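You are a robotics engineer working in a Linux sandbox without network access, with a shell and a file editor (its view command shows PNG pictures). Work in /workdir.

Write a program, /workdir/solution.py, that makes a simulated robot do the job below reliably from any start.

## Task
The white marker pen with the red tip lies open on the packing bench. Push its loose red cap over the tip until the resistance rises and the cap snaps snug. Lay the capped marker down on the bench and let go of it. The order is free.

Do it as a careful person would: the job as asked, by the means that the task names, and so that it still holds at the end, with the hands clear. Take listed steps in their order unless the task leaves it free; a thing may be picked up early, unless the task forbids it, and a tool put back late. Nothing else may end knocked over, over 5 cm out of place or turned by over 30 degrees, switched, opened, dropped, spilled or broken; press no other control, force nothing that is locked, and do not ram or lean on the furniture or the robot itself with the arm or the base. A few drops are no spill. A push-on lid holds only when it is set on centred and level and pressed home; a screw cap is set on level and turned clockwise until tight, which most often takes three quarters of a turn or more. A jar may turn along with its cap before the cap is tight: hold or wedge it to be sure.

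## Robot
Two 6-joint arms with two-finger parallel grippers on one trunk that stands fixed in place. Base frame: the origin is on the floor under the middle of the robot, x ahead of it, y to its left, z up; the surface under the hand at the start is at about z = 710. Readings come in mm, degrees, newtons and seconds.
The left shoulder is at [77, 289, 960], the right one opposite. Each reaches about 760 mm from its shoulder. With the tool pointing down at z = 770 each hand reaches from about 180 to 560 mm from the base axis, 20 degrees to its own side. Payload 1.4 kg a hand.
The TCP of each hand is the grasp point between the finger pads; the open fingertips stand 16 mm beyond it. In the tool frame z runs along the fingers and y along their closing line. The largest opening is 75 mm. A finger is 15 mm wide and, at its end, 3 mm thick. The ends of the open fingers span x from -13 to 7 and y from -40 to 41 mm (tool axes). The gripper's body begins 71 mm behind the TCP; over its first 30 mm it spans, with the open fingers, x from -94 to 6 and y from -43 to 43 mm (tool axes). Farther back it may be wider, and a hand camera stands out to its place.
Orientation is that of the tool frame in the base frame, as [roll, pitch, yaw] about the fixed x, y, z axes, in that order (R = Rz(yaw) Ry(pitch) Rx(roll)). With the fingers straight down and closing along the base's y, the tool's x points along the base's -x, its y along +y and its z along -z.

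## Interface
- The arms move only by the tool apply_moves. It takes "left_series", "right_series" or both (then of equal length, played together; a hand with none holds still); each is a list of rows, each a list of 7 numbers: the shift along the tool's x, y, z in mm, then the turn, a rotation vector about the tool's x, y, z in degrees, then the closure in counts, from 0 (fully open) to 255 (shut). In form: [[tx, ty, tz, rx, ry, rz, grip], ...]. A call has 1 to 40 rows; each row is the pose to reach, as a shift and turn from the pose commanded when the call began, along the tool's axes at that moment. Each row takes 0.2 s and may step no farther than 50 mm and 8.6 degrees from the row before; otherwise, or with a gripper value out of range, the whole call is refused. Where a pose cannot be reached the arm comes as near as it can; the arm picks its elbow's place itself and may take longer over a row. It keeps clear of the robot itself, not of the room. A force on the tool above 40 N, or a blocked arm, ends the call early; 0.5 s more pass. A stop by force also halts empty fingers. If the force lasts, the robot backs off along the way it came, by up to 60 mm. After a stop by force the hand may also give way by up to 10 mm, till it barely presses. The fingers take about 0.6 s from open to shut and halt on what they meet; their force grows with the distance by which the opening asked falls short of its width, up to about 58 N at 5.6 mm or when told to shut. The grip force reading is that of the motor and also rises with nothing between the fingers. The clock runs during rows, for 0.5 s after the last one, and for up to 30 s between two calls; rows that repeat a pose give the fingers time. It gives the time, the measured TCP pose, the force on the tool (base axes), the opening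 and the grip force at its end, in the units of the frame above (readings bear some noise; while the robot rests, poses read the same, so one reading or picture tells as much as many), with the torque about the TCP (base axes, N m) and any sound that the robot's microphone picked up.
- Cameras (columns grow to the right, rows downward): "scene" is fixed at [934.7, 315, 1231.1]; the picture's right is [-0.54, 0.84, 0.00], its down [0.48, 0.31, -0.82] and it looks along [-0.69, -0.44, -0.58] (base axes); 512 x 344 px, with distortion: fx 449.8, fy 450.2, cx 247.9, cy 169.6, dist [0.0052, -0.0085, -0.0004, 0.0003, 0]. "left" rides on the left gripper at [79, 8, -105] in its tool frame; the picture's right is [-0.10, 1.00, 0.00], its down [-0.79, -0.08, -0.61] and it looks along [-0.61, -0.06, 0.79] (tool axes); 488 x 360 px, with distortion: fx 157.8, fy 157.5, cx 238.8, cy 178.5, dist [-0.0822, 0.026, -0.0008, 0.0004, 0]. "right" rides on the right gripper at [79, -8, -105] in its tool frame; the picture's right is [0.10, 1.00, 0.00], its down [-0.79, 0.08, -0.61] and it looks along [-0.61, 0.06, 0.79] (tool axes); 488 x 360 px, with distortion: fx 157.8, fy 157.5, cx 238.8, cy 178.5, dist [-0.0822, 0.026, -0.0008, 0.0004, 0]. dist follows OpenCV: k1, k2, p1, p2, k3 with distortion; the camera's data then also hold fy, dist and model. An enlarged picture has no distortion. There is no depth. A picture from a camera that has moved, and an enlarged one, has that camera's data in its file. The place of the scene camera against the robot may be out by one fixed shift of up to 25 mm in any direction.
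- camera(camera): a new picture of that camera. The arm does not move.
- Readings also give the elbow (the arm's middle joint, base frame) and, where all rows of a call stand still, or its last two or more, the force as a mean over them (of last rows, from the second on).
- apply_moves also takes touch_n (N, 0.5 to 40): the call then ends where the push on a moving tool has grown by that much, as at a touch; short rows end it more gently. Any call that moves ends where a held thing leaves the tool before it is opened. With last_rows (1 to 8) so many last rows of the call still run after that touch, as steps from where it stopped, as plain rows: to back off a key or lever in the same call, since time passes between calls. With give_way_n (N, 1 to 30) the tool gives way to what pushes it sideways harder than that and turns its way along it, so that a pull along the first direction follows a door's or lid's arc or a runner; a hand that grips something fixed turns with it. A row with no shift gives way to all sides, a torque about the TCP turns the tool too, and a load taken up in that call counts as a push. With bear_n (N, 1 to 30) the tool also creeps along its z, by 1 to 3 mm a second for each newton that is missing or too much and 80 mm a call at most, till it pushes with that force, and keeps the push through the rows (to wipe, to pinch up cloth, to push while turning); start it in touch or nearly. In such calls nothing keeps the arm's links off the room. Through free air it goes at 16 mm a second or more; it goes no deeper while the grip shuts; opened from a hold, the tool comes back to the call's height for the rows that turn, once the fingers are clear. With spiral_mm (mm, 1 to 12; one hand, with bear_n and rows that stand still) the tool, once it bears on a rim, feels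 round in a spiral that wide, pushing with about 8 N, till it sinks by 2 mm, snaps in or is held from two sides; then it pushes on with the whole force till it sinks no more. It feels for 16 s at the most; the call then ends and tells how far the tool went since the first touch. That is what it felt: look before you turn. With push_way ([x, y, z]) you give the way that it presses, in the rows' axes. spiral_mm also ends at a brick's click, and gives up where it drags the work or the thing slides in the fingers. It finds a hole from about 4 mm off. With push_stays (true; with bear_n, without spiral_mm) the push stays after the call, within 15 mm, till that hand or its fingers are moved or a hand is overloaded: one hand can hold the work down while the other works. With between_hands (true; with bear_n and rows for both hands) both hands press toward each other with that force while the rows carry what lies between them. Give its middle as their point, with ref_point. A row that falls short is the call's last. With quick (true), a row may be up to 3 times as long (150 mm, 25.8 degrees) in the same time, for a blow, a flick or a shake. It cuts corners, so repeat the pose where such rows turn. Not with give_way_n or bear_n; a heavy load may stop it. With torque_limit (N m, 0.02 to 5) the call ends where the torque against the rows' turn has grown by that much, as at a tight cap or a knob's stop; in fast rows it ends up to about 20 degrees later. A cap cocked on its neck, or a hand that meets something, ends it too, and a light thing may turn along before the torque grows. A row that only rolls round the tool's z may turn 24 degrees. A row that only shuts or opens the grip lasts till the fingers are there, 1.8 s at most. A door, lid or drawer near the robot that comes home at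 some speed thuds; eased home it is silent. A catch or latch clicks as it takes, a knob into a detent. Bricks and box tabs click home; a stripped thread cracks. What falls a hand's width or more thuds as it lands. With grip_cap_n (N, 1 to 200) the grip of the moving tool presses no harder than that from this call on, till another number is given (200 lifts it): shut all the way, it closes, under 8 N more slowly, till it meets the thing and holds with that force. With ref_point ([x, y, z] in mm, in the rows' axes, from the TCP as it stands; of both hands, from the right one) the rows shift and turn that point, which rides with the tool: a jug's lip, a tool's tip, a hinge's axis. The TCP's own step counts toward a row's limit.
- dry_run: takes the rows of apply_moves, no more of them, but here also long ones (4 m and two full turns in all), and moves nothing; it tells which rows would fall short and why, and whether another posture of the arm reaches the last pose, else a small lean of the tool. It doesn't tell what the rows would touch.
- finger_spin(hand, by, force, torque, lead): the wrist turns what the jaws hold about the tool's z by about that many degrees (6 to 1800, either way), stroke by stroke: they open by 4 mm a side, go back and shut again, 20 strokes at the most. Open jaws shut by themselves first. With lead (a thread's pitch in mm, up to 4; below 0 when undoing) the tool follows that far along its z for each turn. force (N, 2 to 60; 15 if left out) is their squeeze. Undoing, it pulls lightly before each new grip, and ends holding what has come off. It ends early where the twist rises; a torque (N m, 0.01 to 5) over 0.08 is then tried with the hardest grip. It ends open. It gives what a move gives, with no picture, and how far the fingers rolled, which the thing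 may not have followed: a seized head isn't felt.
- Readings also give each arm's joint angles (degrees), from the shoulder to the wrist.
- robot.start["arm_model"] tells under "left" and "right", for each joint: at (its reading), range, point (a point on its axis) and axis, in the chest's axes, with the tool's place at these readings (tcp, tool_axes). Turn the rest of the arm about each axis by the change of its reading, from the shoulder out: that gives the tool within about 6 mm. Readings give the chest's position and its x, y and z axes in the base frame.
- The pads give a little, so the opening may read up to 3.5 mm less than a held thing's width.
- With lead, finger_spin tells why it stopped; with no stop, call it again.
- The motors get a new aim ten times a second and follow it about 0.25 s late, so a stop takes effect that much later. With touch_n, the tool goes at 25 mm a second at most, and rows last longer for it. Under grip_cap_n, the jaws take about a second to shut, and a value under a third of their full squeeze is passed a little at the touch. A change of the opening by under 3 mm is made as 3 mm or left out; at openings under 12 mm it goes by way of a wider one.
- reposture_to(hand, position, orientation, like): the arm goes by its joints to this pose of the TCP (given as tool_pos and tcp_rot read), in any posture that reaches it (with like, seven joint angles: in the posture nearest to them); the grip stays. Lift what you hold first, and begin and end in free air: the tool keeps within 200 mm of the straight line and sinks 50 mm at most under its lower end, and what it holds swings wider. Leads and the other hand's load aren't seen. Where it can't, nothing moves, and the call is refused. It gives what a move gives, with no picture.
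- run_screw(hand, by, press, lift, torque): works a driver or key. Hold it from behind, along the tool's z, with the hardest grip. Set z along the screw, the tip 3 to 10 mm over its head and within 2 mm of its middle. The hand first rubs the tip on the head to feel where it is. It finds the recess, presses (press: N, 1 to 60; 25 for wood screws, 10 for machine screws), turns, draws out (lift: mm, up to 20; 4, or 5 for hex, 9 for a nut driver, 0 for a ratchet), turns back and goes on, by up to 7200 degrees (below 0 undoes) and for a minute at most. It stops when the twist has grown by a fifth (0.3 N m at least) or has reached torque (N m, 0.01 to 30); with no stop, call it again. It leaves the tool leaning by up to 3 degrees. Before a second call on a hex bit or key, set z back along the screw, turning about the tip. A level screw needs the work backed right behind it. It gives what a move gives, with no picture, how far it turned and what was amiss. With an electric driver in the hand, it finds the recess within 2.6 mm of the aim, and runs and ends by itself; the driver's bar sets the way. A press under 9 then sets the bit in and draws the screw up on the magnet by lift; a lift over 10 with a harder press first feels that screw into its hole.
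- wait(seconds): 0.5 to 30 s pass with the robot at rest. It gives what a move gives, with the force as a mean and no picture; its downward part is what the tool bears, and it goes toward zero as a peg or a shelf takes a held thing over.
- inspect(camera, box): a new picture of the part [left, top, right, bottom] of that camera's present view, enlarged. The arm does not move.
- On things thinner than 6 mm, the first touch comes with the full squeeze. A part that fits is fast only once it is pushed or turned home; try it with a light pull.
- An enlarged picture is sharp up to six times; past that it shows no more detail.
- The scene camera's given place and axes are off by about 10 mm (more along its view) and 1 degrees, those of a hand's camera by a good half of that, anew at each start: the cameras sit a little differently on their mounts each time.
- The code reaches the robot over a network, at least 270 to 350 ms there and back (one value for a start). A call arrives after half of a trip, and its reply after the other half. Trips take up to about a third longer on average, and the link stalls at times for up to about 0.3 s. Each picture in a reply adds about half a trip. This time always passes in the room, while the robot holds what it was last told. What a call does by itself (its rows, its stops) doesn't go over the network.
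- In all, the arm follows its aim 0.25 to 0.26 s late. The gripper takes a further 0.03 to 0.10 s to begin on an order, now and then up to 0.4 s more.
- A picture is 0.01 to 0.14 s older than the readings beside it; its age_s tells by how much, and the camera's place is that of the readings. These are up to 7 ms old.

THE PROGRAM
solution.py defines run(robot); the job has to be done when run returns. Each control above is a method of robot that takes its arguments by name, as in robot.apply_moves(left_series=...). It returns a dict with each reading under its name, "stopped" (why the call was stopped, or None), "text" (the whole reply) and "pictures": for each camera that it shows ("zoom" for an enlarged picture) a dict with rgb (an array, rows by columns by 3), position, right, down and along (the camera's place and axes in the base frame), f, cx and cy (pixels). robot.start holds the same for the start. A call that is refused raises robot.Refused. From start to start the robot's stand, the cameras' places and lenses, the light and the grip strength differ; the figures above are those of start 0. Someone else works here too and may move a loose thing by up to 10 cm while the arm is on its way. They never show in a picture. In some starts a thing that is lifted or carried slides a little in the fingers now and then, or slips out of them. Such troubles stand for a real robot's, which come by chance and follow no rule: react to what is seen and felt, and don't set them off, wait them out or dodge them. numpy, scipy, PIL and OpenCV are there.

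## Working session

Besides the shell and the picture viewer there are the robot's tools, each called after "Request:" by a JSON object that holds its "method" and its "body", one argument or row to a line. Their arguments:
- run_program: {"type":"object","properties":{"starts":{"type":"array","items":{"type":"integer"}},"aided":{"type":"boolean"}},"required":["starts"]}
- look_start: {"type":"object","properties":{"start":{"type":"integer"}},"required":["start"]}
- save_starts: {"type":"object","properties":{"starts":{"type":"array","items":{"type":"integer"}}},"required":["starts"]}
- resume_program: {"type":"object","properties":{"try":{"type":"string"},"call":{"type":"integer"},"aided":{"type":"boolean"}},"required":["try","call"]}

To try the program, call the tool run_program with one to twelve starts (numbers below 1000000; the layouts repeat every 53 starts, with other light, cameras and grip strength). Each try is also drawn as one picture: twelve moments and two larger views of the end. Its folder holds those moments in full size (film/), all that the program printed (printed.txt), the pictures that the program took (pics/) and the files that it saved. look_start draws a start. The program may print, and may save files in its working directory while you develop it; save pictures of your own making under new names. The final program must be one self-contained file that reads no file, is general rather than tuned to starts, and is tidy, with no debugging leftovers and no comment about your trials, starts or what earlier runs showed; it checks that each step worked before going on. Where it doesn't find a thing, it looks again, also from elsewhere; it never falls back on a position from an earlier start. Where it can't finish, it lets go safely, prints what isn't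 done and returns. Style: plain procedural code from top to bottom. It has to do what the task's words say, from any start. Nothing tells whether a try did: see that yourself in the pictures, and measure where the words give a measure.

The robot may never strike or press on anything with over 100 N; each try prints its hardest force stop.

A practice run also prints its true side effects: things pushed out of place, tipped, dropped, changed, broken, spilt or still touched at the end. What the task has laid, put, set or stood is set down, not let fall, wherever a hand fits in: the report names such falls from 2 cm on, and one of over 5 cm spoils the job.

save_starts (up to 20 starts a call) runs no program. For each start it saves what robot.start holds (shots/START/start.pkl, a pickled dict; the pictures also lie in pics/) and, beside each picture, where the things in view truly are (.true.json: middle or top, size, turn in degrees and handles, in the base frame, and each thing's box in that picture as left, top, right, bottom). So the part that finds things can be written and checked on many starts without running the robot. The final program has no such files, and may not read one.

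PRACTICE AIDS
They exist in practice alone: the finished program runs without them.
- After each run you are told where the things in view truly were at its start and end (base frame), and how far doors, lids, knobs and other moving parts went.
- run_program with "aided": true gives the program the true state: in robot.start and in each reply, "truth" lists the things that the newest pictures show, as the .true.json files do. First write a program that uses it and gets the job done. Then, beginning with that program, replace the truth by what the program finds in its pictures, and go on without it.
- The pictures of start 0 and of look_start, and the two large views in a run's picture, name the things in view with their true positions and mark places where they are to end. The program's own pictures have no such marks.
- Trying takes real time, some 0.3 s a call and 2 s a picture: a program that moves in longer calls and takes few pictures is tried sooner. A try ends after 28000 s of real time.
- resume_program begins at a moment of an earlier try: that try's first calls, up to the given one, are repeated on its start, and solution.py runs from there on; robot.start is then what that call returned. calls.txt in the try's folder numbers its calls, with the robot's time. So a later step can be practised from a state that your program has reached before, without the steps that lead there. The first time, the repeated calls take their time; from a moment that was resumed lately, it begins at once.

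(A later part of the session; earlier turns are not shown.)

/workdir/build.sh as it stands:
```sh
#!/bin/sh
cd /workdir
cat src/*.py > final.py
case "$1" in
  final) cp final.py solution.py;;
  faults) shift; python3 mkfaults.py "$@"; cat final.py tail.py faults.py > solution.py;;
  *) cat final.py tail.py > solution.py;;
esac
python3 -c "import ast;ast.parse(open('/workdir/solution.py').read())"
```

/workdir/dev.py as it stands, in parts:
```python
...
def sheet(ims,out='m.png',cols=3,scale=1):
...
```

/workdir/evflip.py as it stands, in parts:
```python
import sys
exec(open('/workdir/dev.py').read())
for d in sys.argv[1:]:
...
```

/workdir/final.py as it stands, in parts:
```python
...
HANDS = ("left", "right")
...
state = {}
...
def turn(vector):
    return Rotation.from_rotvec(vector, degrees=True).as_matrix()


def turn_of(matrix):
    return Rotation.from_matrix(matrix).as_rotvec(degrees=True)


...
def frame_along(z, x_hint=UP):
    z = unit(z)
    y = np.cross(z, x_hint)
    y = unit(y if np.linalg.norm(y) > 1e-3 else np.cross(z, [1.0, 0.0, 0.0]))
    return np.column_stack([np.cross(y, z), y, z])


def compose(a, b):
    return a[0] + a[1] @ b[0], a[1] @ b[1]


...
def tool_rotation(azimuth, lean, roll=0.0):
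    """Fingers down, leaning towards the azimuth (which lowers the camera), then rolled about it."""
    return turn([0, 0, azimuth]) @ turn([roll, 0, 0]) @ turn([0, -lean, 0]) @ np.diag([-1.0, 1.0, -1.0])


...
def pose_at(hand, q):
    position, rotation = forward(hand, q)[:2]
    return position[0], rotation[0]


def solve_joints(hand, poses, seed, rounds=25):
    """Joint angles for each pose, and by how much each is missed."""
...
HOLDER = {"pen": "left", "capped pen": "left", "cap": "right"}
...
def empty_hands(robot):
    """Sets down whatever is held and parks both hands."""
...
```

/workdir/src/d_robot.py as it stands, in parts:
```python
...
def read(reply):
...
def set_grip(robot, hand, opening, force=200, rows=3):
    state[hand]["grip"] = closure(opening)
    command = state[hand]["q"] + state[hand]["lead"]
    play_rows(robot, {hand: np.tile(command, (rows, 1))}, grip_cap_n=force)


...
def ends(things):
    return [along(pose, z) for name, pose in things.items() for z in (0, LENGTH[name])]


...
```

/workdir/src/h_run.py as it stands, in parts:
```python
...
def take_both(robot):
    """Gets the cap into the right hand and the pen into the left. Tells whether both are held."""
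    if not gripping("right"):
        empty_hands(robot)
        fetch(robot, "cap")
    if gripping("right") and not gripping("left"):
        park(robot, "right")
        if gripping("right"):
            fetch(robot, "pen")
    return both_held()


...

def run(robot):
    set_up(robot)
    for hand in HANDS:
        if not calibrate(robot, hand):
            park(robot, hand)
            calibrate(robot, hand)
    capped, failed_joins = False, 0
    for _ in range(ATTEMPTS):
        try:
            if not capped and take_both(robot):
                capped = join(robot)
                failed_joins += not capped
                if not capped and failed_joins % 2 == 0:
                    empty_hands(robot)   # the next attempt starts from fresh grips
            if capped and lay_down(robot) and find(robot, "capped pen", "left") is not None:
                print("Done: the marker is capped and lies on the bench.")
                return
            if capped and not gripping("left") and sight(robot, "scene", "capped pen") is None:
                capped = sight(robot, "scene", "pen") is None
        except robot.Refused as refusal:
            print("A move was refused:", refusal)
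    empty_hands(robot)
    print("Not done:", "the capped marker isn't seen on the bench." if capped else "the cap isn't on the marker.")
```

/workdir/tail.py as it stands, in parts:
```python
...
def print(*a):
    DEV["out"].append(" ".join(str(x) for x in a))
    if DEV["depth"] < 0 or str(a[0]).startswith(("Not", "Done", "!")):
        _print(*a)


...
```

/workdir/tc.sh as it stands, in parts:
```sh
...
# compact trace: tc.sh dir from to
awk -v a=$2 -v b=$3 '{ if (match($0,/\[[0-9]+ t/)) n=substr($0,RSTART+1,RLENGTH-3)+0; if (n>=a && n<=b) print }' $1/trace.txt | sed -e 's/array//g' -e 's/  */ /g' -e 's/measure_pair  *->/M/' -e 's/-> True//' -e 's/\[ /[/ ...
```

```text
truly, at the start (base frame, mm): marker pen middle [651.0, -10.0, 719.0], turned 180.0 degrees; marker cap middle [490.0, 29.0, 733.0], turned 180.0 degrees; label sheet middle [276.0, -439.0, 712.0], turned -169.0 degrees; label sheet middle [274.0, -469.0, 711.0], turned -2.0 degrees; label sheet middle [271.0, -438.0, 712.0], turned -176.0 degrees; fragile label middle [227.0, -471.0, 712.0], turned -176.0 degrees; label sheet middle [284.0, -474.0, 710.0], turned -1.0 degrees; fragile label middle [225.0, -419.0, 713.0], turned -169.0 degrees; fragile label middle [227.0, -497.0, 711.0], turned -2.0 degrees; fragile label middle [238.0, -503.0, 711.0], turned -1.0 degrees; sheet end middle [193.0, -456.0, 712.0], turned to 0.0 degrees (shut -120.0, open 120.0); fragile label middle [318.0, -500.0, 711.0], turned -2.0 degrees; fragile label middle [315.0, -401.0, 713.0], turned -169.0 degrees; sheet end middle [189.0, -466.0, 711.0], turned to 0.0 degrees (shut -120.0, open 120.0); dispenser hub middle [398.0, -728.0, 1019.0], turned to -0.0 degrees (shut 0.0, open 360.0); wide tape roll middle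 [398.0, -728.0, 1019.0], turned 180.0 degrees
truly, at the end (base frame, mm): marker pen middle [654.0, -6.0, 719.0], turned -150.0 degrees; packing bench top [890.0, -105.0, 710.0], turned 180.0 degrees; fragile label middle [315.0, -401.0, 713.0], turned -169.0 degrees; fragile label middle [225.0, -419.0, 713.0], turned -169.0 degrees; label sheet middle [276.0, -439.0, 712.0], turned -169.0 degrees; label sheet middle [271.0, -438.0, 712.0], turned -176.0 degrees; sheet end middle [359.0, -422.0, 712.0], turned to 0.0 degrees (shut -120.0, open 120.0); paper strip middle [433.0, -315.0, 711.0], its own corners [[438.0, -296.0, 710.0], [423.0, -333.0, 710.0], [428.0, -335.0, 710.0], [443.0, -298.0, 710.0]], 100% lying open; small carton middle [453.0, -424.0, 755.0], turned -180.0 degrees; fragile label middle [318.0, -464.0, 712.0], turned -176.0 degrees; label sheet middle [274.0, -469.0, 711.0], turned -2.0 degrees; sheet end middle [186.0, -444.0, 712.0], turned to 0.0 degrees (shut -120.0, open 120.0); label sheet middle [284.0, -474.0, 710.0], turned -1.0 degrees; sheet end middle [193.0, -456.0, 712.0], turned to 0.0 degrees (shut -120.0, open 120.0); sheet end middle [189.0, -466.0, 711.0], turned to 0.0 degrees (shut -120.0, open 120.0); sheet end middle [359.0, -472.0, 711.0], turned to 0.0 degrees (shut -120.0, open 120.0)
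truly, parts that move: sheet end turns from -120 (shut) to 120 (open) degrees: 0 at the start, 0 to 0 on the way, 0 at the end; sheet end turns from -120 (shut) to 120 (open) degrees: 0 at the start, 0 to 0 on the way, 0 at the end; dispenser hub turns from 0 (shut) to 360 (open) degrees: -0 at the start, -0 to -0 on the way, -0 at the end; sheet end turns from -120 (shut) to 120 (open) degrees: 0 at the start, 0 to 0 on the way, 0 at the end; sheet end turns from -120 (shut) to 120 (open) degrees: 0 at the start, 0 to 0 on the way, 0 at the end; sheet end turns from -120 (shut) to 120 (open) degrees: 0 at the start, 0 to 0 on the way, 0 at the end; sheet end turns from -120 (shut) to 120 (open) degrees: 0 at the start, 0 to 0 on the way, 0 at the end; sheet end turns from -120 (shut) to 120 (open) degrees: 0 at the start, 0 to 0 on the way, 0 at the end
Done: the marker is capped and lies on the bench.
calls 65 t 144.4 real 189
steps: pick_up/cap:held pick_up/pen:held push_home:True join:True set_down:True measures 4

start 110: the program ran to its end; ended at 139 s after 62 calls; force stops 0; side effects: none; picture: runs/017_start110/film.png
truly, at the start (base frame, mm): marker pen middle [601.0, 40.0, 719.0], turned 180.0 degrees; packing bench top [840.0, -55.0, 710.0], turned 180.0 degrees; marker cap middle [440.0, 79.0, 733.0], turned 180.0 degrees; paper strip middle [383.0, -265.0, 711.0], its own corners [[388.0, -246.0, 710.0], [373.0, -283.0, 710.0], [378.0, -285.0, 710.0], [393.0, -248.0, 710.0]], 100% lying open; small carton middle [403.0, -374.0, 755.0], turned -180.0 degrees; fragile label middle [265.0, -351.0, 713.0], turned -169.0 degrees; sheet end middle [309.0, -372.0, 712.0], turned to 0.0 degrees (shut -120.0, open 120.0);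 sheet end middle [306.0, -382.0, 712.0], turned to 0.0 degrees (shut -120.0, open 120.0); label sheet middle [226.0, -389.0, 712.0], turned -169.0 degrees; fragile label middle [175.0, -369.0, 713.0], turned -169.0 degrees; label sheet middle [221.0, -388.0, 712.0], turned -176.0 degrees; small carton middle [522.0, -370.0, 755.0], turned 179.0 degrees; fragile label middle [268.0, -414.0, 712.0], turned -176.0 degrees; sheet end middle [309.0, -422.0, 711.0], turned to 0.0 degrees (shut -120.0, open 120.0); sheet end middle [319.0, -426.0, 710.0], turned to -0.0 degrees (shut -120.0, open 120.0); label sheet middle [224.0, -419.0, 711.0], turned -2.0 degrees
truly, at the end (base frame, mm): marker pen middle [594.0, 37.0, 719.0], turned 10.0 degrees; packing bench top [840.0, -55.0, 710.0], turned 180.0 degrees; fragile label middle [265.0, -351.0, 713.0], turned -169.0 degrees; small carton middle [403.0, -374.0, 755.0], turned -180.0 degrees; sheet end middle [309.0, -372.0, 712.0], turned to 0.0 degrees (shut -120.0, open 120.0); sheet end middle [306.0, -382.0, 712.0], turned to 0.0 degrees (shut -120.0, open 120.0); paper strip middle [383.0, -265.0, 711.0], its own corners [[388.0, -246.0, 710.0], [373.0, -283.0, 710.0], [378.0, -285.0, 710.0], [393.0, -248.0, 710.0]], 100% lying open; label sheet middle [226.0, -389.0, 712.0], turned -169.0 degrees; label sheet middle [221.0, -388.0, 712.0], turned -176.0 degrees; fragile label middle [268.0, -414.0, 712.0], turned -176.0 degrees; fragile label middle [175.0, -369.0, 713.0], turned -169.0 degrees; sheet end middle [309.0, -422.0, 711.0], turned to 0.0 degrees (shut -120.0, open 120.0); sheet end middle [319.0, -426.0, 710.0], turned to -0.0 degrees (shut -120.0, open 120.0); label sheet middle [224.0, -419.0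, 711.0], turned -2.0 degrees; label sheet middle [234.0, -424.0, 710.0], turned -1.0 degrees; fragile label middle [268.0, -450.0, 711.0], turned -2.0 degrees
truly, parts that move: sheet end turns from -120 (shut) to 120 (open) degrees: 0 at the start, 0 to 0 on the way, 0 at the end; sheet end turns from -120 (shut) to 120 (open) degrees: 0 at the start, 0 to 0 on the way, 0 at the end; sheet end turns from -120 (shut) to 120 (open) degrees: 0 at the start, 0 to 0 on the way, 0 at the end; sheet end turns from -120 (shut) to 120 (open) degrees: -0 at the start, -0 to -0 on the way, -0 at the end; sheet end turns from -120 (shut) to 120 (open) degrees: 0 at the start, 0 to 0 on the way, 0 at the end; sheet end turns from -120 (shut) to 120 (open) degrees: 0 at the start, 0 to 0 on the way, 0 at the end; packing carton right flap turns from -90 (shut) to 60 (open) degrees: 5 at the start, 5 to 5 on the way, 5 at the end; packing carton front flap turns from -90 (shut) to 60 (open) degrees: 6 at the start, 6 to 6 on the way, 6 at the end
Done: the marker is capped and lies on the bench.
calls 62 t 138.0 real 177
steps: pick_up/cap:held pick_up/pen:held push_home:True join:True set_down:True measures 4

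start 111: the program ran to its end; ended at 143 s after 64 calls; force stops 0; side effects: none; picture: runs/017_start111/film.png
truly, at the start (base frame, mm): marker pen middle [601.0, -10.0, 719.0], turned 180.0 degrees; packing bench top [840.0, -105.0, 710.0], turned 180.0 degrees; marker cap middle [440.0, 29.0, 733.0], turned 180.0 degrees; paper strip middle [383.0, -315.0, 711.0], its own corners [[388.0, -296.0, 710.0], [373.0, -333.0, 710.0], [378.0, -335.0, 710.0], [393.0, -298.0, 710.0]], 100% lying open; fragile label middle [265.0, -401.0, 713.0], turned -169.0 degrees; small carton middle [403.0, -424.0, 755.0], turned -180.0 degrees; sheet end middle [309.0, -422.0, 712.0], turned to 0.0 degrees (shut -120.0, open 120.0); sheet end middle [306.0, -432.0, 712.0], turned to 0.0 degrees (shut -120.0, open 120.0); fragile label middle [175.0, -419.0, 713.0], turned -169.0 degrees; label sheet middle [226.0, -439.0, 712.0], turned -169.0 degrees; label sheet middle [221.0, -438.0, 712.0], turned -176.0 degrees; small carton middle [522.0, -420.0, 755.0], turned 179.0 degrees; fragile label middle [268.0, -464.0, 712.0], turned -176.0 degrees; sheet end middle [309.0, -472.0, 711.0], turned to 0.0 degrees (shut -120.0, open 120.0); sheet end middle [319.0, -476.0, 710.0], turned to -0.0 degrees (shut -120.0, open 120.0); label sheet middle [224.0, -469.0, 711.0], turned -2.0 degrees
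truly, at the end (base frame, mm): marker pen middle [601.0, -10.0, 719.0], turned -166.0 degrees; packing bench top [840.0, -105.0, 710.0], turned 180.0 degrees; paper strip middle [383.0, -315.0, 711.0], its own corners [[388.0, -296.0, 710.0], [373.0, -333.0, 710.0], [378.0, -335.0, 710.0], [393.0, -298.0, 710.0]], 100% lying open; fragile label middle [265.0, -401.0, 713.0], turned -169.0 degrees; small carton middle [403.0, -424.0, 755.0], turned -180.0 degrees; sheet end middle [309.0, -422.0, 712.0], turned to 0.0 degrees (shut -120.0, open 120.0); sheet end middle [306.0, -432.0, 712.0], turned to 0.0 degrees (shut -120.0, open 120.0); label sheet middle [226.0, -439.0, 712.0], turned -169.0 degrees; label sheet middle [221.0, -438.0, 712.0], turned -176.0 degrees; fragile label middle [175.0, -419.0, 713.0], turned -169.0 degrees; fragile label middle [268.0, -464.0, 712.0], turned -176.0 degrees; sheet end middle [309.0, -472.0, 711.0], turned to 0.0 degrees (shut -120.0, open 120.0); label sheet middle [224.0, -469.0, 711.0], turned -2.0 degrees; sheet end middle [319.0, -476.0, 710.0], turned to -0.0 degrees (shut -120.0, open 120.0); label sheet middle [234.0, -474.0, 710.0], turned -1.0 degrees; sheet end middle [136.0, -444.0, 712.0], turned to 0.0 degrees (shut -120.0, open 120.0)
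truly, parts that move: sheet end turns from -120 (shut) to 120 (open) degrees: 0 at the start, 0 to 0 on the way, 0 at the end; sheet end turns from -120 (shut) to 120 (open) degrees: 0 at the start, 0 to 0 on the way, 0 at the end; sheet end turns from -120 (shut) to 120 (open) degrees: 0 at the start, 0 to 0 on the way, 0 at the end; sheet end turns from -120 (shut) to 120 (open) degrees: -0 at the start, -0 to -0 on the way, -0 at the end; sheet end turns from -120 (shut) to 120 (open) degrees: 0 at the start, 0 to 0 on the way, 0 at the end; sheet end turns from -120 (shut) to 120 (open) degrees: 0 at the start, 0 to 0 on the way, 0 at the end; packing carton right flap turns from -90 (shut) to 60 (open) degrees: 5 at the start, 5 to 5 on the way, 5 at the end; packing carton front flap turns from -90 (shut) to 60 (open) degrees: 6 at the start, 6 to 6 on the way, 6 at the end
Done: the marker is capped and lies on the bench.
calls 64 t 142.3 real 179
steps: pick_up/cap:held pick_up/pen:held push_home:True join:True set_down:True measures 4
```

```bash
cd /workdir && cat > ends.py <<'E'
# python3 ends.py runprefix : the last enlarged picture of each try
import sys,glob
exec(open('/workdir/dev.py').read())
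ims=[]
for d in sorted(glob.glob('runs/%s_*'%sys.argv[1])):
    f=sorted(glob.glob(d+'/pics/*zoom*.png'))[-1]
    im=cv2.imread(f); cv2.putText(im,d.split('start')[1],(5,25),0,.9,(0,255,255),2); ims.append(im)
sheet(ims,cols=4,scale=.7)
E
python3 ends.py 017; grep -E "measure_pair|thread_on|closed|push|plan" runs/017_start100/trace.txt | sed -e 's/array//g' -e 's/  */ /g' -e 's/measure_pair  *->/M/' | cut -c1-200; grep -c "^!" runs/017_*/printed.txt
```

```text
 [35 t67] plan_join -> {left: [ 17.6 31.4 127.3 -17.7 36.6 -27.2], right: [19. 52.4 91.5 28.3 36.8 82. ]} 
 [40 t82] M az-71.8 el13.6 az110.7 el-16.0 ov 0.94 0.88 ov 0.93 0.42 MISFIT (75.4 10.4 3.4) inhand [ 2. 0.4 -0.3] -43 [-2.6 0.6 -0. ] 21 F [ 5.1 -0.5 -1.6]
 [43 t91] M az-71.6 el13.8 az107.0 el-13.0 ov 0.97 0.87 ov 0.94 0.42 MISFIT (50.5 0.7 1.5) inhand [ 2.9 0.6 -0.3] -43 [-2.9 0.1 0.7] 22 F [ 2.7 -0.6 -2.9]
 [46 t96] M az-71.5 el13.8 az108.3 el-13.4 ov 0.98 0.84 ov 0.91 0.41 MISFIT (38.0 5.1 0.4) inhand [ 2.6 -0.2 -0.1] -43 [-2.2 0.3 -0.9] 22 F [-4.8 -0.6 1.1]
 [49 t102] M az-71.6 el13.8 az108.9 el-13.1 ov 0.96 0.84 ov 0.92 0.41 MISFIT (45.9 3.3 0.8) inhand [1.4 1.1 2.4] -43 [-2.6 0.1 -0.5] 22 F [-3.9 1.7 1.7]
 [52 t106] M az-71.6 el13.8 az108.2 el-14.3 ov 0.96 0.84 ov 0.93 0.41 MISFIT (40.0 1.0 0.5) inhand [ 2.6 0.3 -0.3] -43 [-2.5 0.2 -0.3] 22 F [ 3. -0.7 -1.1]
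 [55 t112] M az-71.2 el13.3 az107.8 el-14.3 ov 0.92 0.83 ov 0.93 0.41 MISFIT (24.5 4.0 1.4) inhand [ 4. 0.8 -3.1] -43 [-2.3 0.2 -0.3] 21 F [ 3.2 -3. -0.6]
 [58 t117] M az-69.7 el11.4 az107.8 el-14.0 ov 0.92 0.86 ov 0.94 0.42 MISFIT (24.7 4.0 3.6) inhand [ 4.9 0.7 -4.1] -43 [-2. 0.3 -1.4] 21 F [ 1.6 -4.9 4. ]
 [61 t122] M az-70.7 el12.9 az112.1 el-10.7 ov 0.91 0.82 ov 0.92 0.43 MISFIT (25.9 4.7 3.5) inhand [ 1.9 1.1 -0.6] -43 [-2.3 0.2 -1.2] 22 F [-3.7 0. 1.4]
 [64 t127] M az-71.0 el13.2 az109.8 el-12.2 ov 0.95 0.83 ov 0.98 0.43 MISFIT (44.5 3.0 1.3) inhand [0.4 2.2 1.6] -43 [-2.8 0.2 -0. ] 22 F [ 1.7 0.5 -2.1]
 [67 t132] M az-70.9 el13.4 az108.4 el-13.6 ov 0.96 0.83 ov 0.94 0.42 MISFIT (42.5 1.3 0.7) inhand [ 2.5 1.4 -1. ] -43 [-2.6 0.2 -0.1] 22 F [ 1.3 -0.9 -0.9]
 [70 t137] M az-70.6 el13.2 az109.0 el-13.7 ov 0.92 0.83 ov 0.94 0.42 MISFIT (17.5 0.7 0.7) inhand [ 4.4 0.8 -2.5] -43 [-2.5 0.3 -0.5] 21 F [ 0.6 -1.9 2. ]
 [73 t141] M az-70.5 el13.5 az109.3 el-13.2 ov 0.95 0.83 ov 0.76 0.41 MISFIT (6.6 0.7 0.3) inhand [ 4.3 0.4 -2.3] -43 [-2.4 0.2 -0.5] 21 F [-6.4 -0.6 2.9]
 [73 t141] thread_on -> az-70.5 el13.5 az109.3 el-13.2 
push [([-3.4, 7.3, -0.7]), ([-0.1, -8.3, 1.7])] gap 0.3
push [([-5.1, 13.1, -5. ]), ([ 3.6, -13. , 2.3])] gap -4.4
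push [([-5.8, 18.8, -5.4]), ([ 7.5, -18.9, 5. ])] gap -7.3
push [([-1.4, 1.1, 0.2]), ([-1. , -2.5, 0.2])] gap 2.0
push [([-0.3, -2.2, 1.6]), ([-3. , 1.9, -2.2])] gap 7.1
 [79 t155] closed_up -> True 
push [([-1. , 2. , -1.4]), ([ 3. , -1.4, -1. ])] gap 2.1
 [80 t157] push_home -> True 
runs/017_start100/printed.txt:0
runs/017_start101/printed.txt:0
runs/017_start102/printed.txt:0
runs/017_start103/printed.txt:0
runs/017_start104/printed.txt:0
runs/017_start105/printed.txt:0
runs/017_start106/printed.txt:0
runs/017_start107/printed.txt:0
runs/017_start108/printed.txt:0
runs/017_start109/printed.txt:0
runs/017_start110/printed.txt:0
runs/017_start111/printed.txt:0
```

View /workdir/m.png

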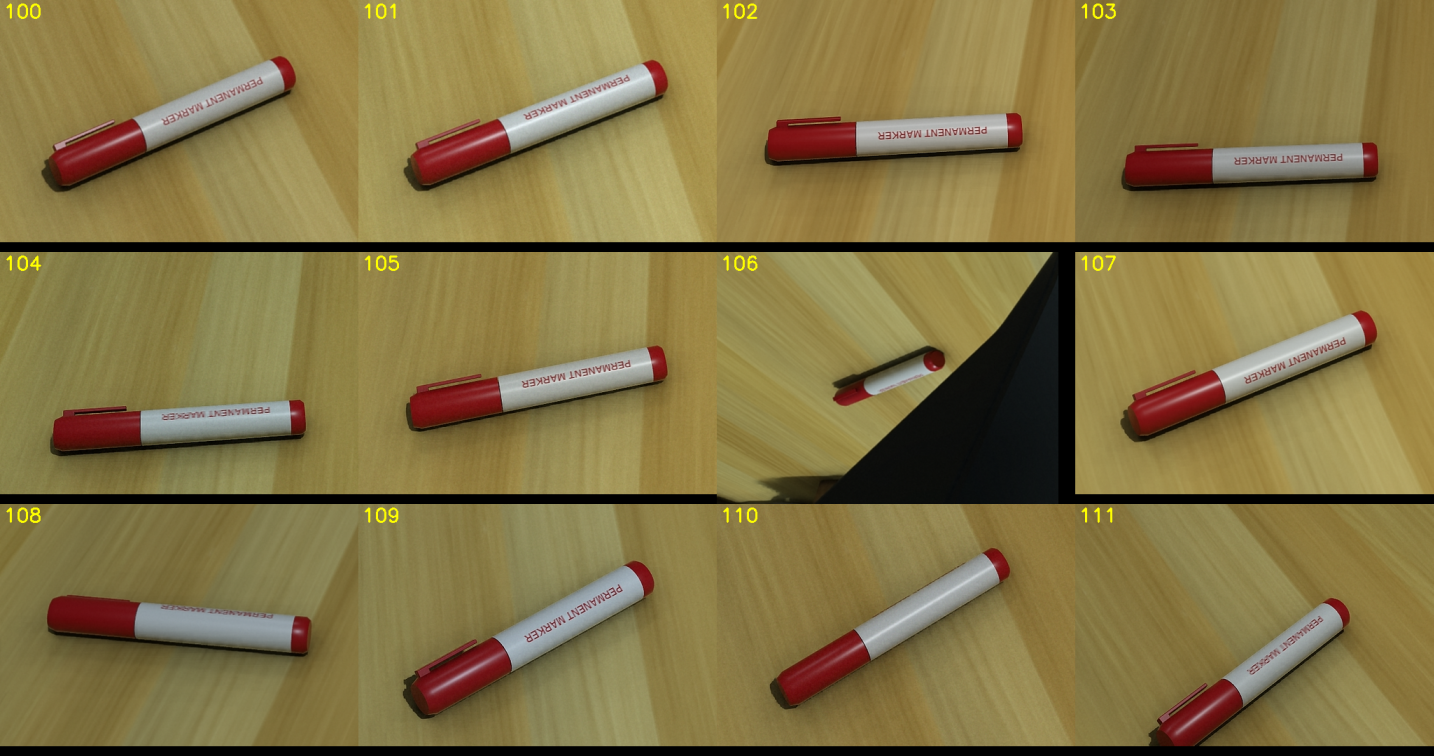

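```bash
cd /workdir && cat > fuzz.py <<'E'
# offline: a kinematic stand-in robot whose pictures are useless; the program must give up cleanly
import sys,traceback
exec(open('/workdir/dev.py').read())
L=pickle.load(open('runs/017_start101/log.pkl','rb'))
zooms=[r['pictures']['zoom'] for n,name,kw,r in L['log'] if name=='inspect']
wides={k:[r['pictures'][k] for n,name,kw,r in L['log'] if name=='camera' and kw['camera']==k] or [L['start']['pictures'][k]] for k in ('scene','left','right')}
rng=np.random.default_rng(int(sys.argv[2]) if len(sys.argv)>2 else 0)
mode=sys.argv[1]
def spoil(p):
    rgb=p['rgb'].copy(); m=mode if mode!='mix' else rng.choice(['black','red','noise','same','blobs','grey'])
    if m=='black': rgb[:]=0
    if m=='grey': rgb[:]=120
    if m=='red': rgb[:]=(160,20,20)
    if m=='noise': rgb[:]=rng.integers(0,255,rgb.shape)
    if m=='blobs':
        for _ in range(4): cv2.circle(rgb,(int(rng.integers(0,480)),int(rng.integers(0,340))),int(rng.integers(3,60)),(150,20,25),-1)
    return dict(p,rgb=rgb)
class Fake:
    class Refused(Exception): pass
    def __init__(s): s.start=L['start']; s.r=dict(L['start']); s.n=0
    def camera(s,camera): s.n+=1; return dict(s.r,pictures={camera:spoil(wides[camera][0])})
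    def inspect(s,camera,box):
        s.n+=1; w,h=state[camera]['lens']['rgb'].shape[1::-1]
        assert 0<=box[0]<box[2]<=w and 0<=box[1]<box[3]<=h,box
        return dict(s.r,pictures={'zoom':spoil(zooms[rng.integers(len(zooms))])})
    def apply_moves(s,**kw):
        s.n+=1
        for hand in HANDS:
            rows=kw.get(hand+'_series')
            if not rows: continue
            assert 1<=len(rows)<=40
            q=state[hand]['q']+state[hand]['lead']; base=pose_at(hand,q); last=(np.zeros(3),np.eye(3))
            for row in rows:
                p=(np.array(row[:3]),turn(row[3:6]))
                if np.linalg.norm(p[0]-last[0])>50 or np.linalg.norm(turn_of(last[1].T@p[1]))>8.6: print('would be refused',np.linalg.norm(p[0]-last[0]),np.linalg.norm(turn_of(last[1].T@p[1]))); raise s.Refused('step')
                last=p; q=solve_joints(hand,[compose(base,p)],q,4)[0][0]
            pose=pose_at(hand,q)
            s.r[hand+'_tool_pos']=pose[0]; s.r[hand+'_tcp_rot']=Rotation.from_matrix(pose[1]).as_euler('xyz',degrees=True)
            s.r[hand+'_joint angles']=np.insert(q,2,0); s.r[hand+'_width']=max(17 if HOLD else 0,75*(1-rows[-1][6]/255))
        return dict(s.r,stopped=None)
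HOLD=False
f=Fake(); t=time.time()
if len(sys.argv)>3:   # begin with both things in the hands
    HOLD=True
    def fetch(robot,name):
        hand=HOLDER[name]; a=state[hand]; a['holds']={name:L['state']['left']['mount'] and ((np.array([34.,0,-35]),frame_along([-.68,0,.73])) if name=='pen' else (np.array([-8.,0,-13]),frame_along([.36,0,.93])))}
        a['set down at']=(np.array([500.,0,725]),tool_rotation(0,20)); set_grip(robot,hand,0)
try: run(f)
except Exception: traceback.print_exc()
print(mode,'calls',f.n,'%.0f s'%(time.time()-t))
E
python3 - <<'E'
p='/workdir/src/h_run.py'; s=open(p).read()
s=s.replace('''def run(robot):''','''def give_up(robot, capped):
    print("Not done:", "the capped marker isn't seen on the bench." if capped else "the cap isn't on the marker.")
    try:
        empty_hands(robot)
    except robot.Refused as refusal:
        print("The hands aren't clear; a move was refused:", refusal)


def run(robot):''')
s=s[:s.rindex("    empty_hands(robot)\n")]+"    give_up(robot, capped)\n"
open(p,'w').write(s)
E
tail -32 src/h_run.py; nproc; export OMP_NUM_THREADS=1; for m in "black 0" "red 0" "noise 0" "mix 1" "mix 2 hold" "black 0 hold" "same 3 hold" "red 0 hold"; do (timeout 560 python3 fuzz.py $m 2>&1 | tail -8 | sed "s/^/[$m] /") & done; wait
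```

```text
def give_up(robot, capped):
    print("Not done:", "the capped marker isn't seen on the bench." if capped else "the cap isn't on the marker.")
    try:
        empty_hands(robot)
    except robot.Refused as refusal:
        print("The hands aren't clear; a move was refused:", refusal)


def run(robot):
    set_up(robot)
    for hand in HANDS:
        if not calibrate(robot, hand):
            park(robot, hand)
            calibrate(robot, hand)
    capped, failed_joins = False, 0
    for _ in range(ATTEMPTS):
        try:
            if not capped and take_both(robot):
                capped = join(robot)
                failed_joins += not capped
                if not capped and failed_joins % 2 == 0:
                    empty_hands(robot)   # the next attempt starts from fresh grips
            if capped and lay_down(robot) and find(robot, "capped pen", "left") is not None:
                print("Done: the marker is capped and lies on the bench.")
                return
            if capped and not gripping("left") and sight(robot, "scene", "capped pen") is None:
                capped = sight(robot, "scene", "pen") is None
        except robot.Refused as refusal:
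            print("A move was refused:", refusal)
    give_up(robot, capped)
2
[black 0] Not done: the cap isn't on the marker.
[black 0] black calls 164 25 s
[red 0] Not done: the cap isn't on the marker.
[red 0] red calls 164 28 s
[noise 0] Not done: the cap isn't on the marker.
[noise 0] noise calls 180 67 s
[mix 1] Not done: the cap isn't on the marker.
[mix 1] mix calls 222 73 s
[black 0 hold] Not done: the cap isn't on the marker.
[black 0 hold] black calls 154 147 s
[mix 2 hold] Not done: the cap isn't on the marker.
[mix 2 hold] mix calls 154 159 s
[same 3 hold] Not done: the cap isn't on the marker.
[same 3 hold] same calls 172 179 s
[red 0 hold] Not done: the cap isn't on the marker.
[red 0 hold] red calls 236 193 s
```

```bash
cd /workdir && sed -i 's/# the next attempt starts from fresh grips/# so that both are gripped afresh/' src/h_run.py && ./build.sh final && awk 'length>120{print FNR": "length}' solution.py; grep -nE "open\(|pickle|truth|DEV|FAULT|import " solution.py; wc -l solution.py; md5sum solution.py
```

```text
6:import itertools
8:import cv2
9:import numpy as np
10:from scipy.spatial.transform import Rotation
1189 solution.py
6db9b168bc74b0130100149c31d7014a  solution.py
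```

Request:
{"method": "run_program", "body": {
  "starts": [1217,2843,5506,9171,14032,27785,40318,63449,118260,350971,612394,905127]
}}

```text
start 1217: the program ran to its end; ended at 151 s after 65 calls; force stops 0; side effects: none; picture: runs/018_start1217/film.png
truly, at the start (base frame, mm): marker pen middle [601.0, -10.0, 719.0], turned 180.0 degrees; packing bench top [840.0, -105.0, 710.0], turned 180.0 degrees; marker cap middle [440.0, 29.0, 733.0], turned 180.0 degrees; paper strip middle [383.0, -315.0, 711.0], its own corners [[388.0, -296.0, 710.0], [373.0, -333.0, 710.0], [378.0, -335.0, 710.0], [393.0, -298.0, 710.0]], 100% lying open; small carton middle [403.0, -424.0, 755.0], turned -180.0 degrees; fragile label middle [265.0, -401.0, 713.0], turned -169.0 degrees; sheet end middle [309.0, -422.0, 712.0], turned to 0.0 degrees (shut -120.0, open 120.0); sheet end middle [306.0, -432.0, 712.0], turned to 0.0 degrees (shut -120.0, open 120.0); fragile label middle [175.0, -419.0, 713.0], turned -169.0 degrees; label sheet middle [226.0, -439.0, 712.0], turned -169.0 degrees; label sheet middle [221.0, -438.0, 712.0], turned -176.0 degrees; small carton middle [522.0, -420.0, 755.0], turned 179.0 degrees; fragile label middle [268.0, -464.0, 712.0], turned -176.0 degrees
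truly, at the end (base frame, mm): marker pen middle [597.0, -9.0, 719.0], turned 10.0 degrees; packing bench top [840.0, -105.0, 710.0], turned 180.0 degrees; paper strip middle [383.0, -315.0, 711.0], its own corners [[388.0, -296.0, 710.0], [373.0, -333.0, 710.0], [378.0, -335.0, 710.0], [393.0, -298.0, 710.0]], 100% lying open; fragile label middle [265.0, -401.0, 713.0], turned -169.0 degrees; small carton middle [403.0, -424.0, 755.0], turned -180.0 degrees; sheet end middle [309.0, -422.0, 712.0], turned to 0.0 degrees (shut -120.0, open 120.0); sheet end middle [306.0, -432.0, 712.0], turned to 0.0 degrees (shut -120.0, open 120.0); label sheet middle [226.0, -439.0, 712.0], turned -169.0 degrees; label sheet middle [221.0, -438.0, 712.0], turned -176.0 degrees; fragile label middle [175.0, -419.0, 713.0], turned -169.0 degrees; fragile label middle [268.0, -464.0, 712.0], turned -176.0 degrees; sheet end middle [309.0, -472.0, 711.0], turned to 0.0 degrees (shut -120.0, open 120.0); label sheet middle [224.0, -469.0, 711.0], turned -2.0 degrees; sheet end middle [319.0, -476.0, 710.0], turned to -0.0 degrees (shut -120.0, open 120.0); label sheet middle [234.0, -474.0, 710.0], turned -1.0 degrees; fragile label middle [268.0, -500.0, 711.0], turned -2.0 degrees
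truly, parts that move: sheet end turns from -120 (shut) to 120 (open) degrees: 0 at the start, 0 to 0 on the way, 0 at the end; sheet end turns from -120 (shut) to 120 (open) degrees: 0 at the start, 0 to 0 on the way, 0 at the end; sheet end turns from -120 (shut) to 120 (open) degrees: 0 at the start, 0 to 0 on the way, 0 at the end; sheet end turns from -120 (shut) to 120 (open) degrees: -0 at the start, -0 to -0 on the way, -0 at the end; packing carton right flap turns from -90 (shut) to 60 (open) degrees: 5 at the start, 5 to 5 on the way, 5 at the end; packing carton front flap turns from -90 (shut) to 60 (open) degrees: 6 at the start, 6 to 6 on the way, 6 at the end; packing carton back flap turns from -90 (shut) to 60 (open) degrees: 4 at the start, 4 to 4 on the way, 4 at the end
Done: the marker is capped and lies on the bench.

start 2843: the program ran to its end; ended at 151 s after 68 calls; force stops 0; side effects: none; picture: runs/018_start2843/film.png
truly, at the start (base frame, mm): marker pen middle [601.0, -10.0, 719.0], turned 180.0 degrees; packing bench top [840.0, -105.0, 710.0], turned 180.0 degrees; marker cap middle [440.0, 29.0, 733.0], turned 180.0 degrees; paper strip middle [383.0, -315.0, 711.0], its own corners [[388.0, -296.0, 710.0], [373.0, -333.0, 710.0], [378.0, -335.0, 710.0], [393.0, -298.0, 710.0]], 100% lying open; small carton middle [403.0, -424.0, 755.0], turned -180.0 degrees; fragile label middle [265.0, -401.0, 713.0], turned -169.0 degrees; sheet end middle [309.0, -422.0, 712.0], turned to 0.0 degrees (shut -120.0, open 120.0); small carton middle [522.0, -420.0, 755.0], turned 179.0 degrees; sheet end middle [306.0, -432.0, 712.0], turned to 0.0 degrees (shut -120.0, open 120.0); label sheet middle [226.0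, -439.0, 712.0], turned -169.0 degrees; label sheet middle [221.0, -438.0, 712.0], turned -176.0 degrees; fragile label middle [175.0, -419.0, 713.0], turned -169.0 degrees; sheet end middle [309.0, -472.0, 711.0], turned to 0.0 degrees (shut -120.0, open 120.0); fragile label middle [268.0, -464.0, 712.0], turned -176.0 degrees; sheet end middle [319.0, -476.0, 710.0], turned to -0.0 degrees (shut -120.0, open 120.0); small carton middle [634.0, -421.0, 755.0], turned 179.0 degrees
truly, at the end (base frame, mm): marker pen middle [605.0, -10.0, 719.0], turned -170.0 degrees; packing bench top [840.0, -105.0, 710.0], turned 180.0 degrees; paper strip middle [383.0, -315.0, 711.0], its own corners [[388.0, -296.0, 710.0], [373.0, -333.0, 710.0], [378.0, -335.0, 710.0], [393.0, -298.0, 710.0]], 100% lying open; fragile label middle [265.0, -401.0, 713.0], turned -169.0 degrees; small carton middle [403.0, -424.0, 755.0], turned -180.0 degrees; sheet end middle [309.0, -422.0, 712.0], turned to 0.0 degrees (shut -120.0, open 120.0); sheet end middle [306.0, -432.0, 712.0], turned to 0.0 degrees (shut -120.0, open 120.0); label sheet middle [226.0, -439.0, 712.0], turned -169.0 degrees; label sheet middle [221.0, -438.0, 712.0], turned -176.0 degrees; fragile label middle [175.0, -419.0, 713.0], turned -169.0 degrees; fragile label middle [268.0, -464.0, 712.0], turned -176.0 degrees; sheet end middle [309.0, -472.0, 711.0], turned to 0.0 degrees (shut -120.0, open 120.0); label sheet middle [224.0, -469.0, 711.0], turned -2.0 degrees; label sheet middle [234.0, -474.0, 710.0], turned -1.0 degrees; sheet end middle [319.0, -476.0, 710.0], turned to -0.0 degrees (shut -120.0, open 120.0); sheet end middle [136.0, -444.0, 712.0], turned to 0.0 degrees (shut -120.0, open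 120.0)
truly, parts that move: sheet end turns from -120 (shut) to 120 (open) degrees: 0 at the start, 0 to 0 on the way, 0 at the end; sheet end turns from -120 (shut) to 120 (open) degrees: 0 at the start, 0 to 0 on the way, 0 at the end; sheet end turns from -120 (shut) to 120 (open) degrees: 0 at the start, 0 to 0 on the way, 0 at the end; sheet end turns from -120 (shut) to 120 (open) degrees: -0 at the start, -0 to -0 on the way, -0 at the end; sheet end turns from -120 (shut) to 120 (open) degrees: 0 at the start, 0 to 0 on the way, 0 at the end; sheet end turns from -120 (shut) to 120 (open) degrees: 0 at the start, 0 to 0 on the way, 0 at the end; packing carton right flap turns from -90 (shut) to 60 (open) degrees: 5 at the start, 5 to 5 on the way, 5 at the end; packing carton front flap turns from -90 (shut) to 60 (open) degrees: 6 at the start, 6 to 6 on the way, 6 at the end
Done: the marker is capped and lies on the bench.

start 5506: the program ran to its end; ended at 155 s after 67 calls; force stops 0; side effects: none; picture: runs/018_start5506/film.png
truly, at the start (base frame, mm): marker pen middle [601.0, -10.0, 719.0], turned 180.0 degrees; packing bench top [840.0, -105.0, 710.0], turned 180.0 degrees; marker cap middle [440.0, 29.0, 733.0], turned 180.0 degrees; paper strip middle [383.0, -315.0, 711.0], its own corners [[388.0, -296.0, 710.0], [373.0, -333.0, 710.0], [378.0, -335.0, 710.0], [393.0, -298.0, 710.0]], 100% lying open; fragile label middle [265.0, -401.0, 713.0], turned -169.0 degrees; small carton middle [403.0, -424.0, 755.0], turned -180.0 degrees; sheet end middle [309.0, -422.0, 712.0], turned to 0.0 degrees (shut -120.0, open 120.0); sheet end middle [306.0, -432.0, 712.0], turned to 0.0 degrees (shut -120.0, open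 120.0); fragile label middle [175.0, -419.0, 713.0], turned -169.0 degrees; label sheet middle [226.0, -439.0, 712.0], turned -169.0 degrees; label sheet middle [221.0, -438.0, 712.0], turned -176.0 degrees; small carton middle [522.0, -420.0, 755.0], turned 179.0 degrees; fragile label middle [268.0, -464.0, 712.0], turned -176.0 degrees; sheet end middle [309.0, -472.0, 711.0], turned to 0.0 degrees (shut -120.0, open 120.0); sheet end middle [319.0, -476.0, 710.0], turned to -0.0 degrees (shut -120.0, open 120.0); label sheet middle [224.0, -469.0, 711.0], turned -2.0 degrees
truly, at the end (base frame, mm): marker pen middle [601.0, -10.0, 719.0], turned -171.0 degrees; packing bench top [840.0, -105.0, 710.0], turned 180.0 degrees; paper strip middle [383.0, -315.0, 711.0], its own corners [[388.0, -296.0, 710.0], [373.0, -333.0, 710.0], [378.0, -335.0, 710.0], [393.0, -298.0, 710.0]], 100% lying open; fragile label middle [265.0, -401.0, 713.0], turned -169.0 degrees; small carton middle [403.0, -424.0, 755.0], turned -180.0 degrees; sheet end middle [309.0, -422.0, 712.0], turned to 0.0 degrees (shut -120.0, open 120.0); sheet end middle [306.0, -432.0, 712.0], turned to 0.0 degrees (shut -120.0, open 120.0); label sheet middle [226.0, -439.0, 712.0], turned -169.0 degrees; label sheet middle [221.0, -438.0, 712.0], turned -176.0 degrees; fragile label middle [175.0, -419.0, 713.0], turned -169.0 degrees; fragile label middle [268.0, -464.0, 712.0], turned -176.0 degrees; sheet end middle [309.0, -472.0, 711.0], turned to 0.0 degrees (shut -120.0, open 120.0); label sheet middle [224.0, -469.0, 711.0], turned -2.0 degrees; label sheet middle [234.0, -474.0, 710.0], turned -1.0 degrees; sheet end middle [319.0, -476.0, 710.0], turned to -0.0 degrees (shut -120.0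, open 120.0); sheet end middle [136.0, -444.0, 712.0], turned to 0.0 degrees (shut -120.0, open 120.0)
truly, parts that move: sheet end turns from -120 (shut) to 120 (open) degrees: 0 at the start, 0 to 0 on the way, 0 at the end; sheet end turns from -120 (shut) to 120 (open) degrees: 0 at the start, 0 to 0 on the way, 0 at the end; sheet end turns from -120 (shut) to 120 (open) degrees: 0 at the start, 0 to 0 on the way, 0 at the end; sheet end turns from -120 (shut) to 120 (open) degrees: -0 at the start, -0 to -0 on the way, -0 at the end; sheet end turns from -120 (shut) to 120 (open) degrees: 0 at the start, 0 to 0 on the way, 0 at the end; sheet end turns from -120 (shut) to 120 (open) degrees: 0 at the start, 0 to 0 on the way, 0 at the end; packing carton right flap turns from -90 (shut) to 60 (open) degrees: 5 at the start, 5 to 5 on the way, 5 at the end; sheet end turns from -120 (shut) to 120 (open) degrees: 0 at the start, 0 to 0 on the way, 0 at the end
Done: the marker is capped and lies on the bench.

start 9171: the program ran to its end; ended at 148 s after 64 calls; force stops 0; side effects: none; picture: runs/018_start9171/film.png
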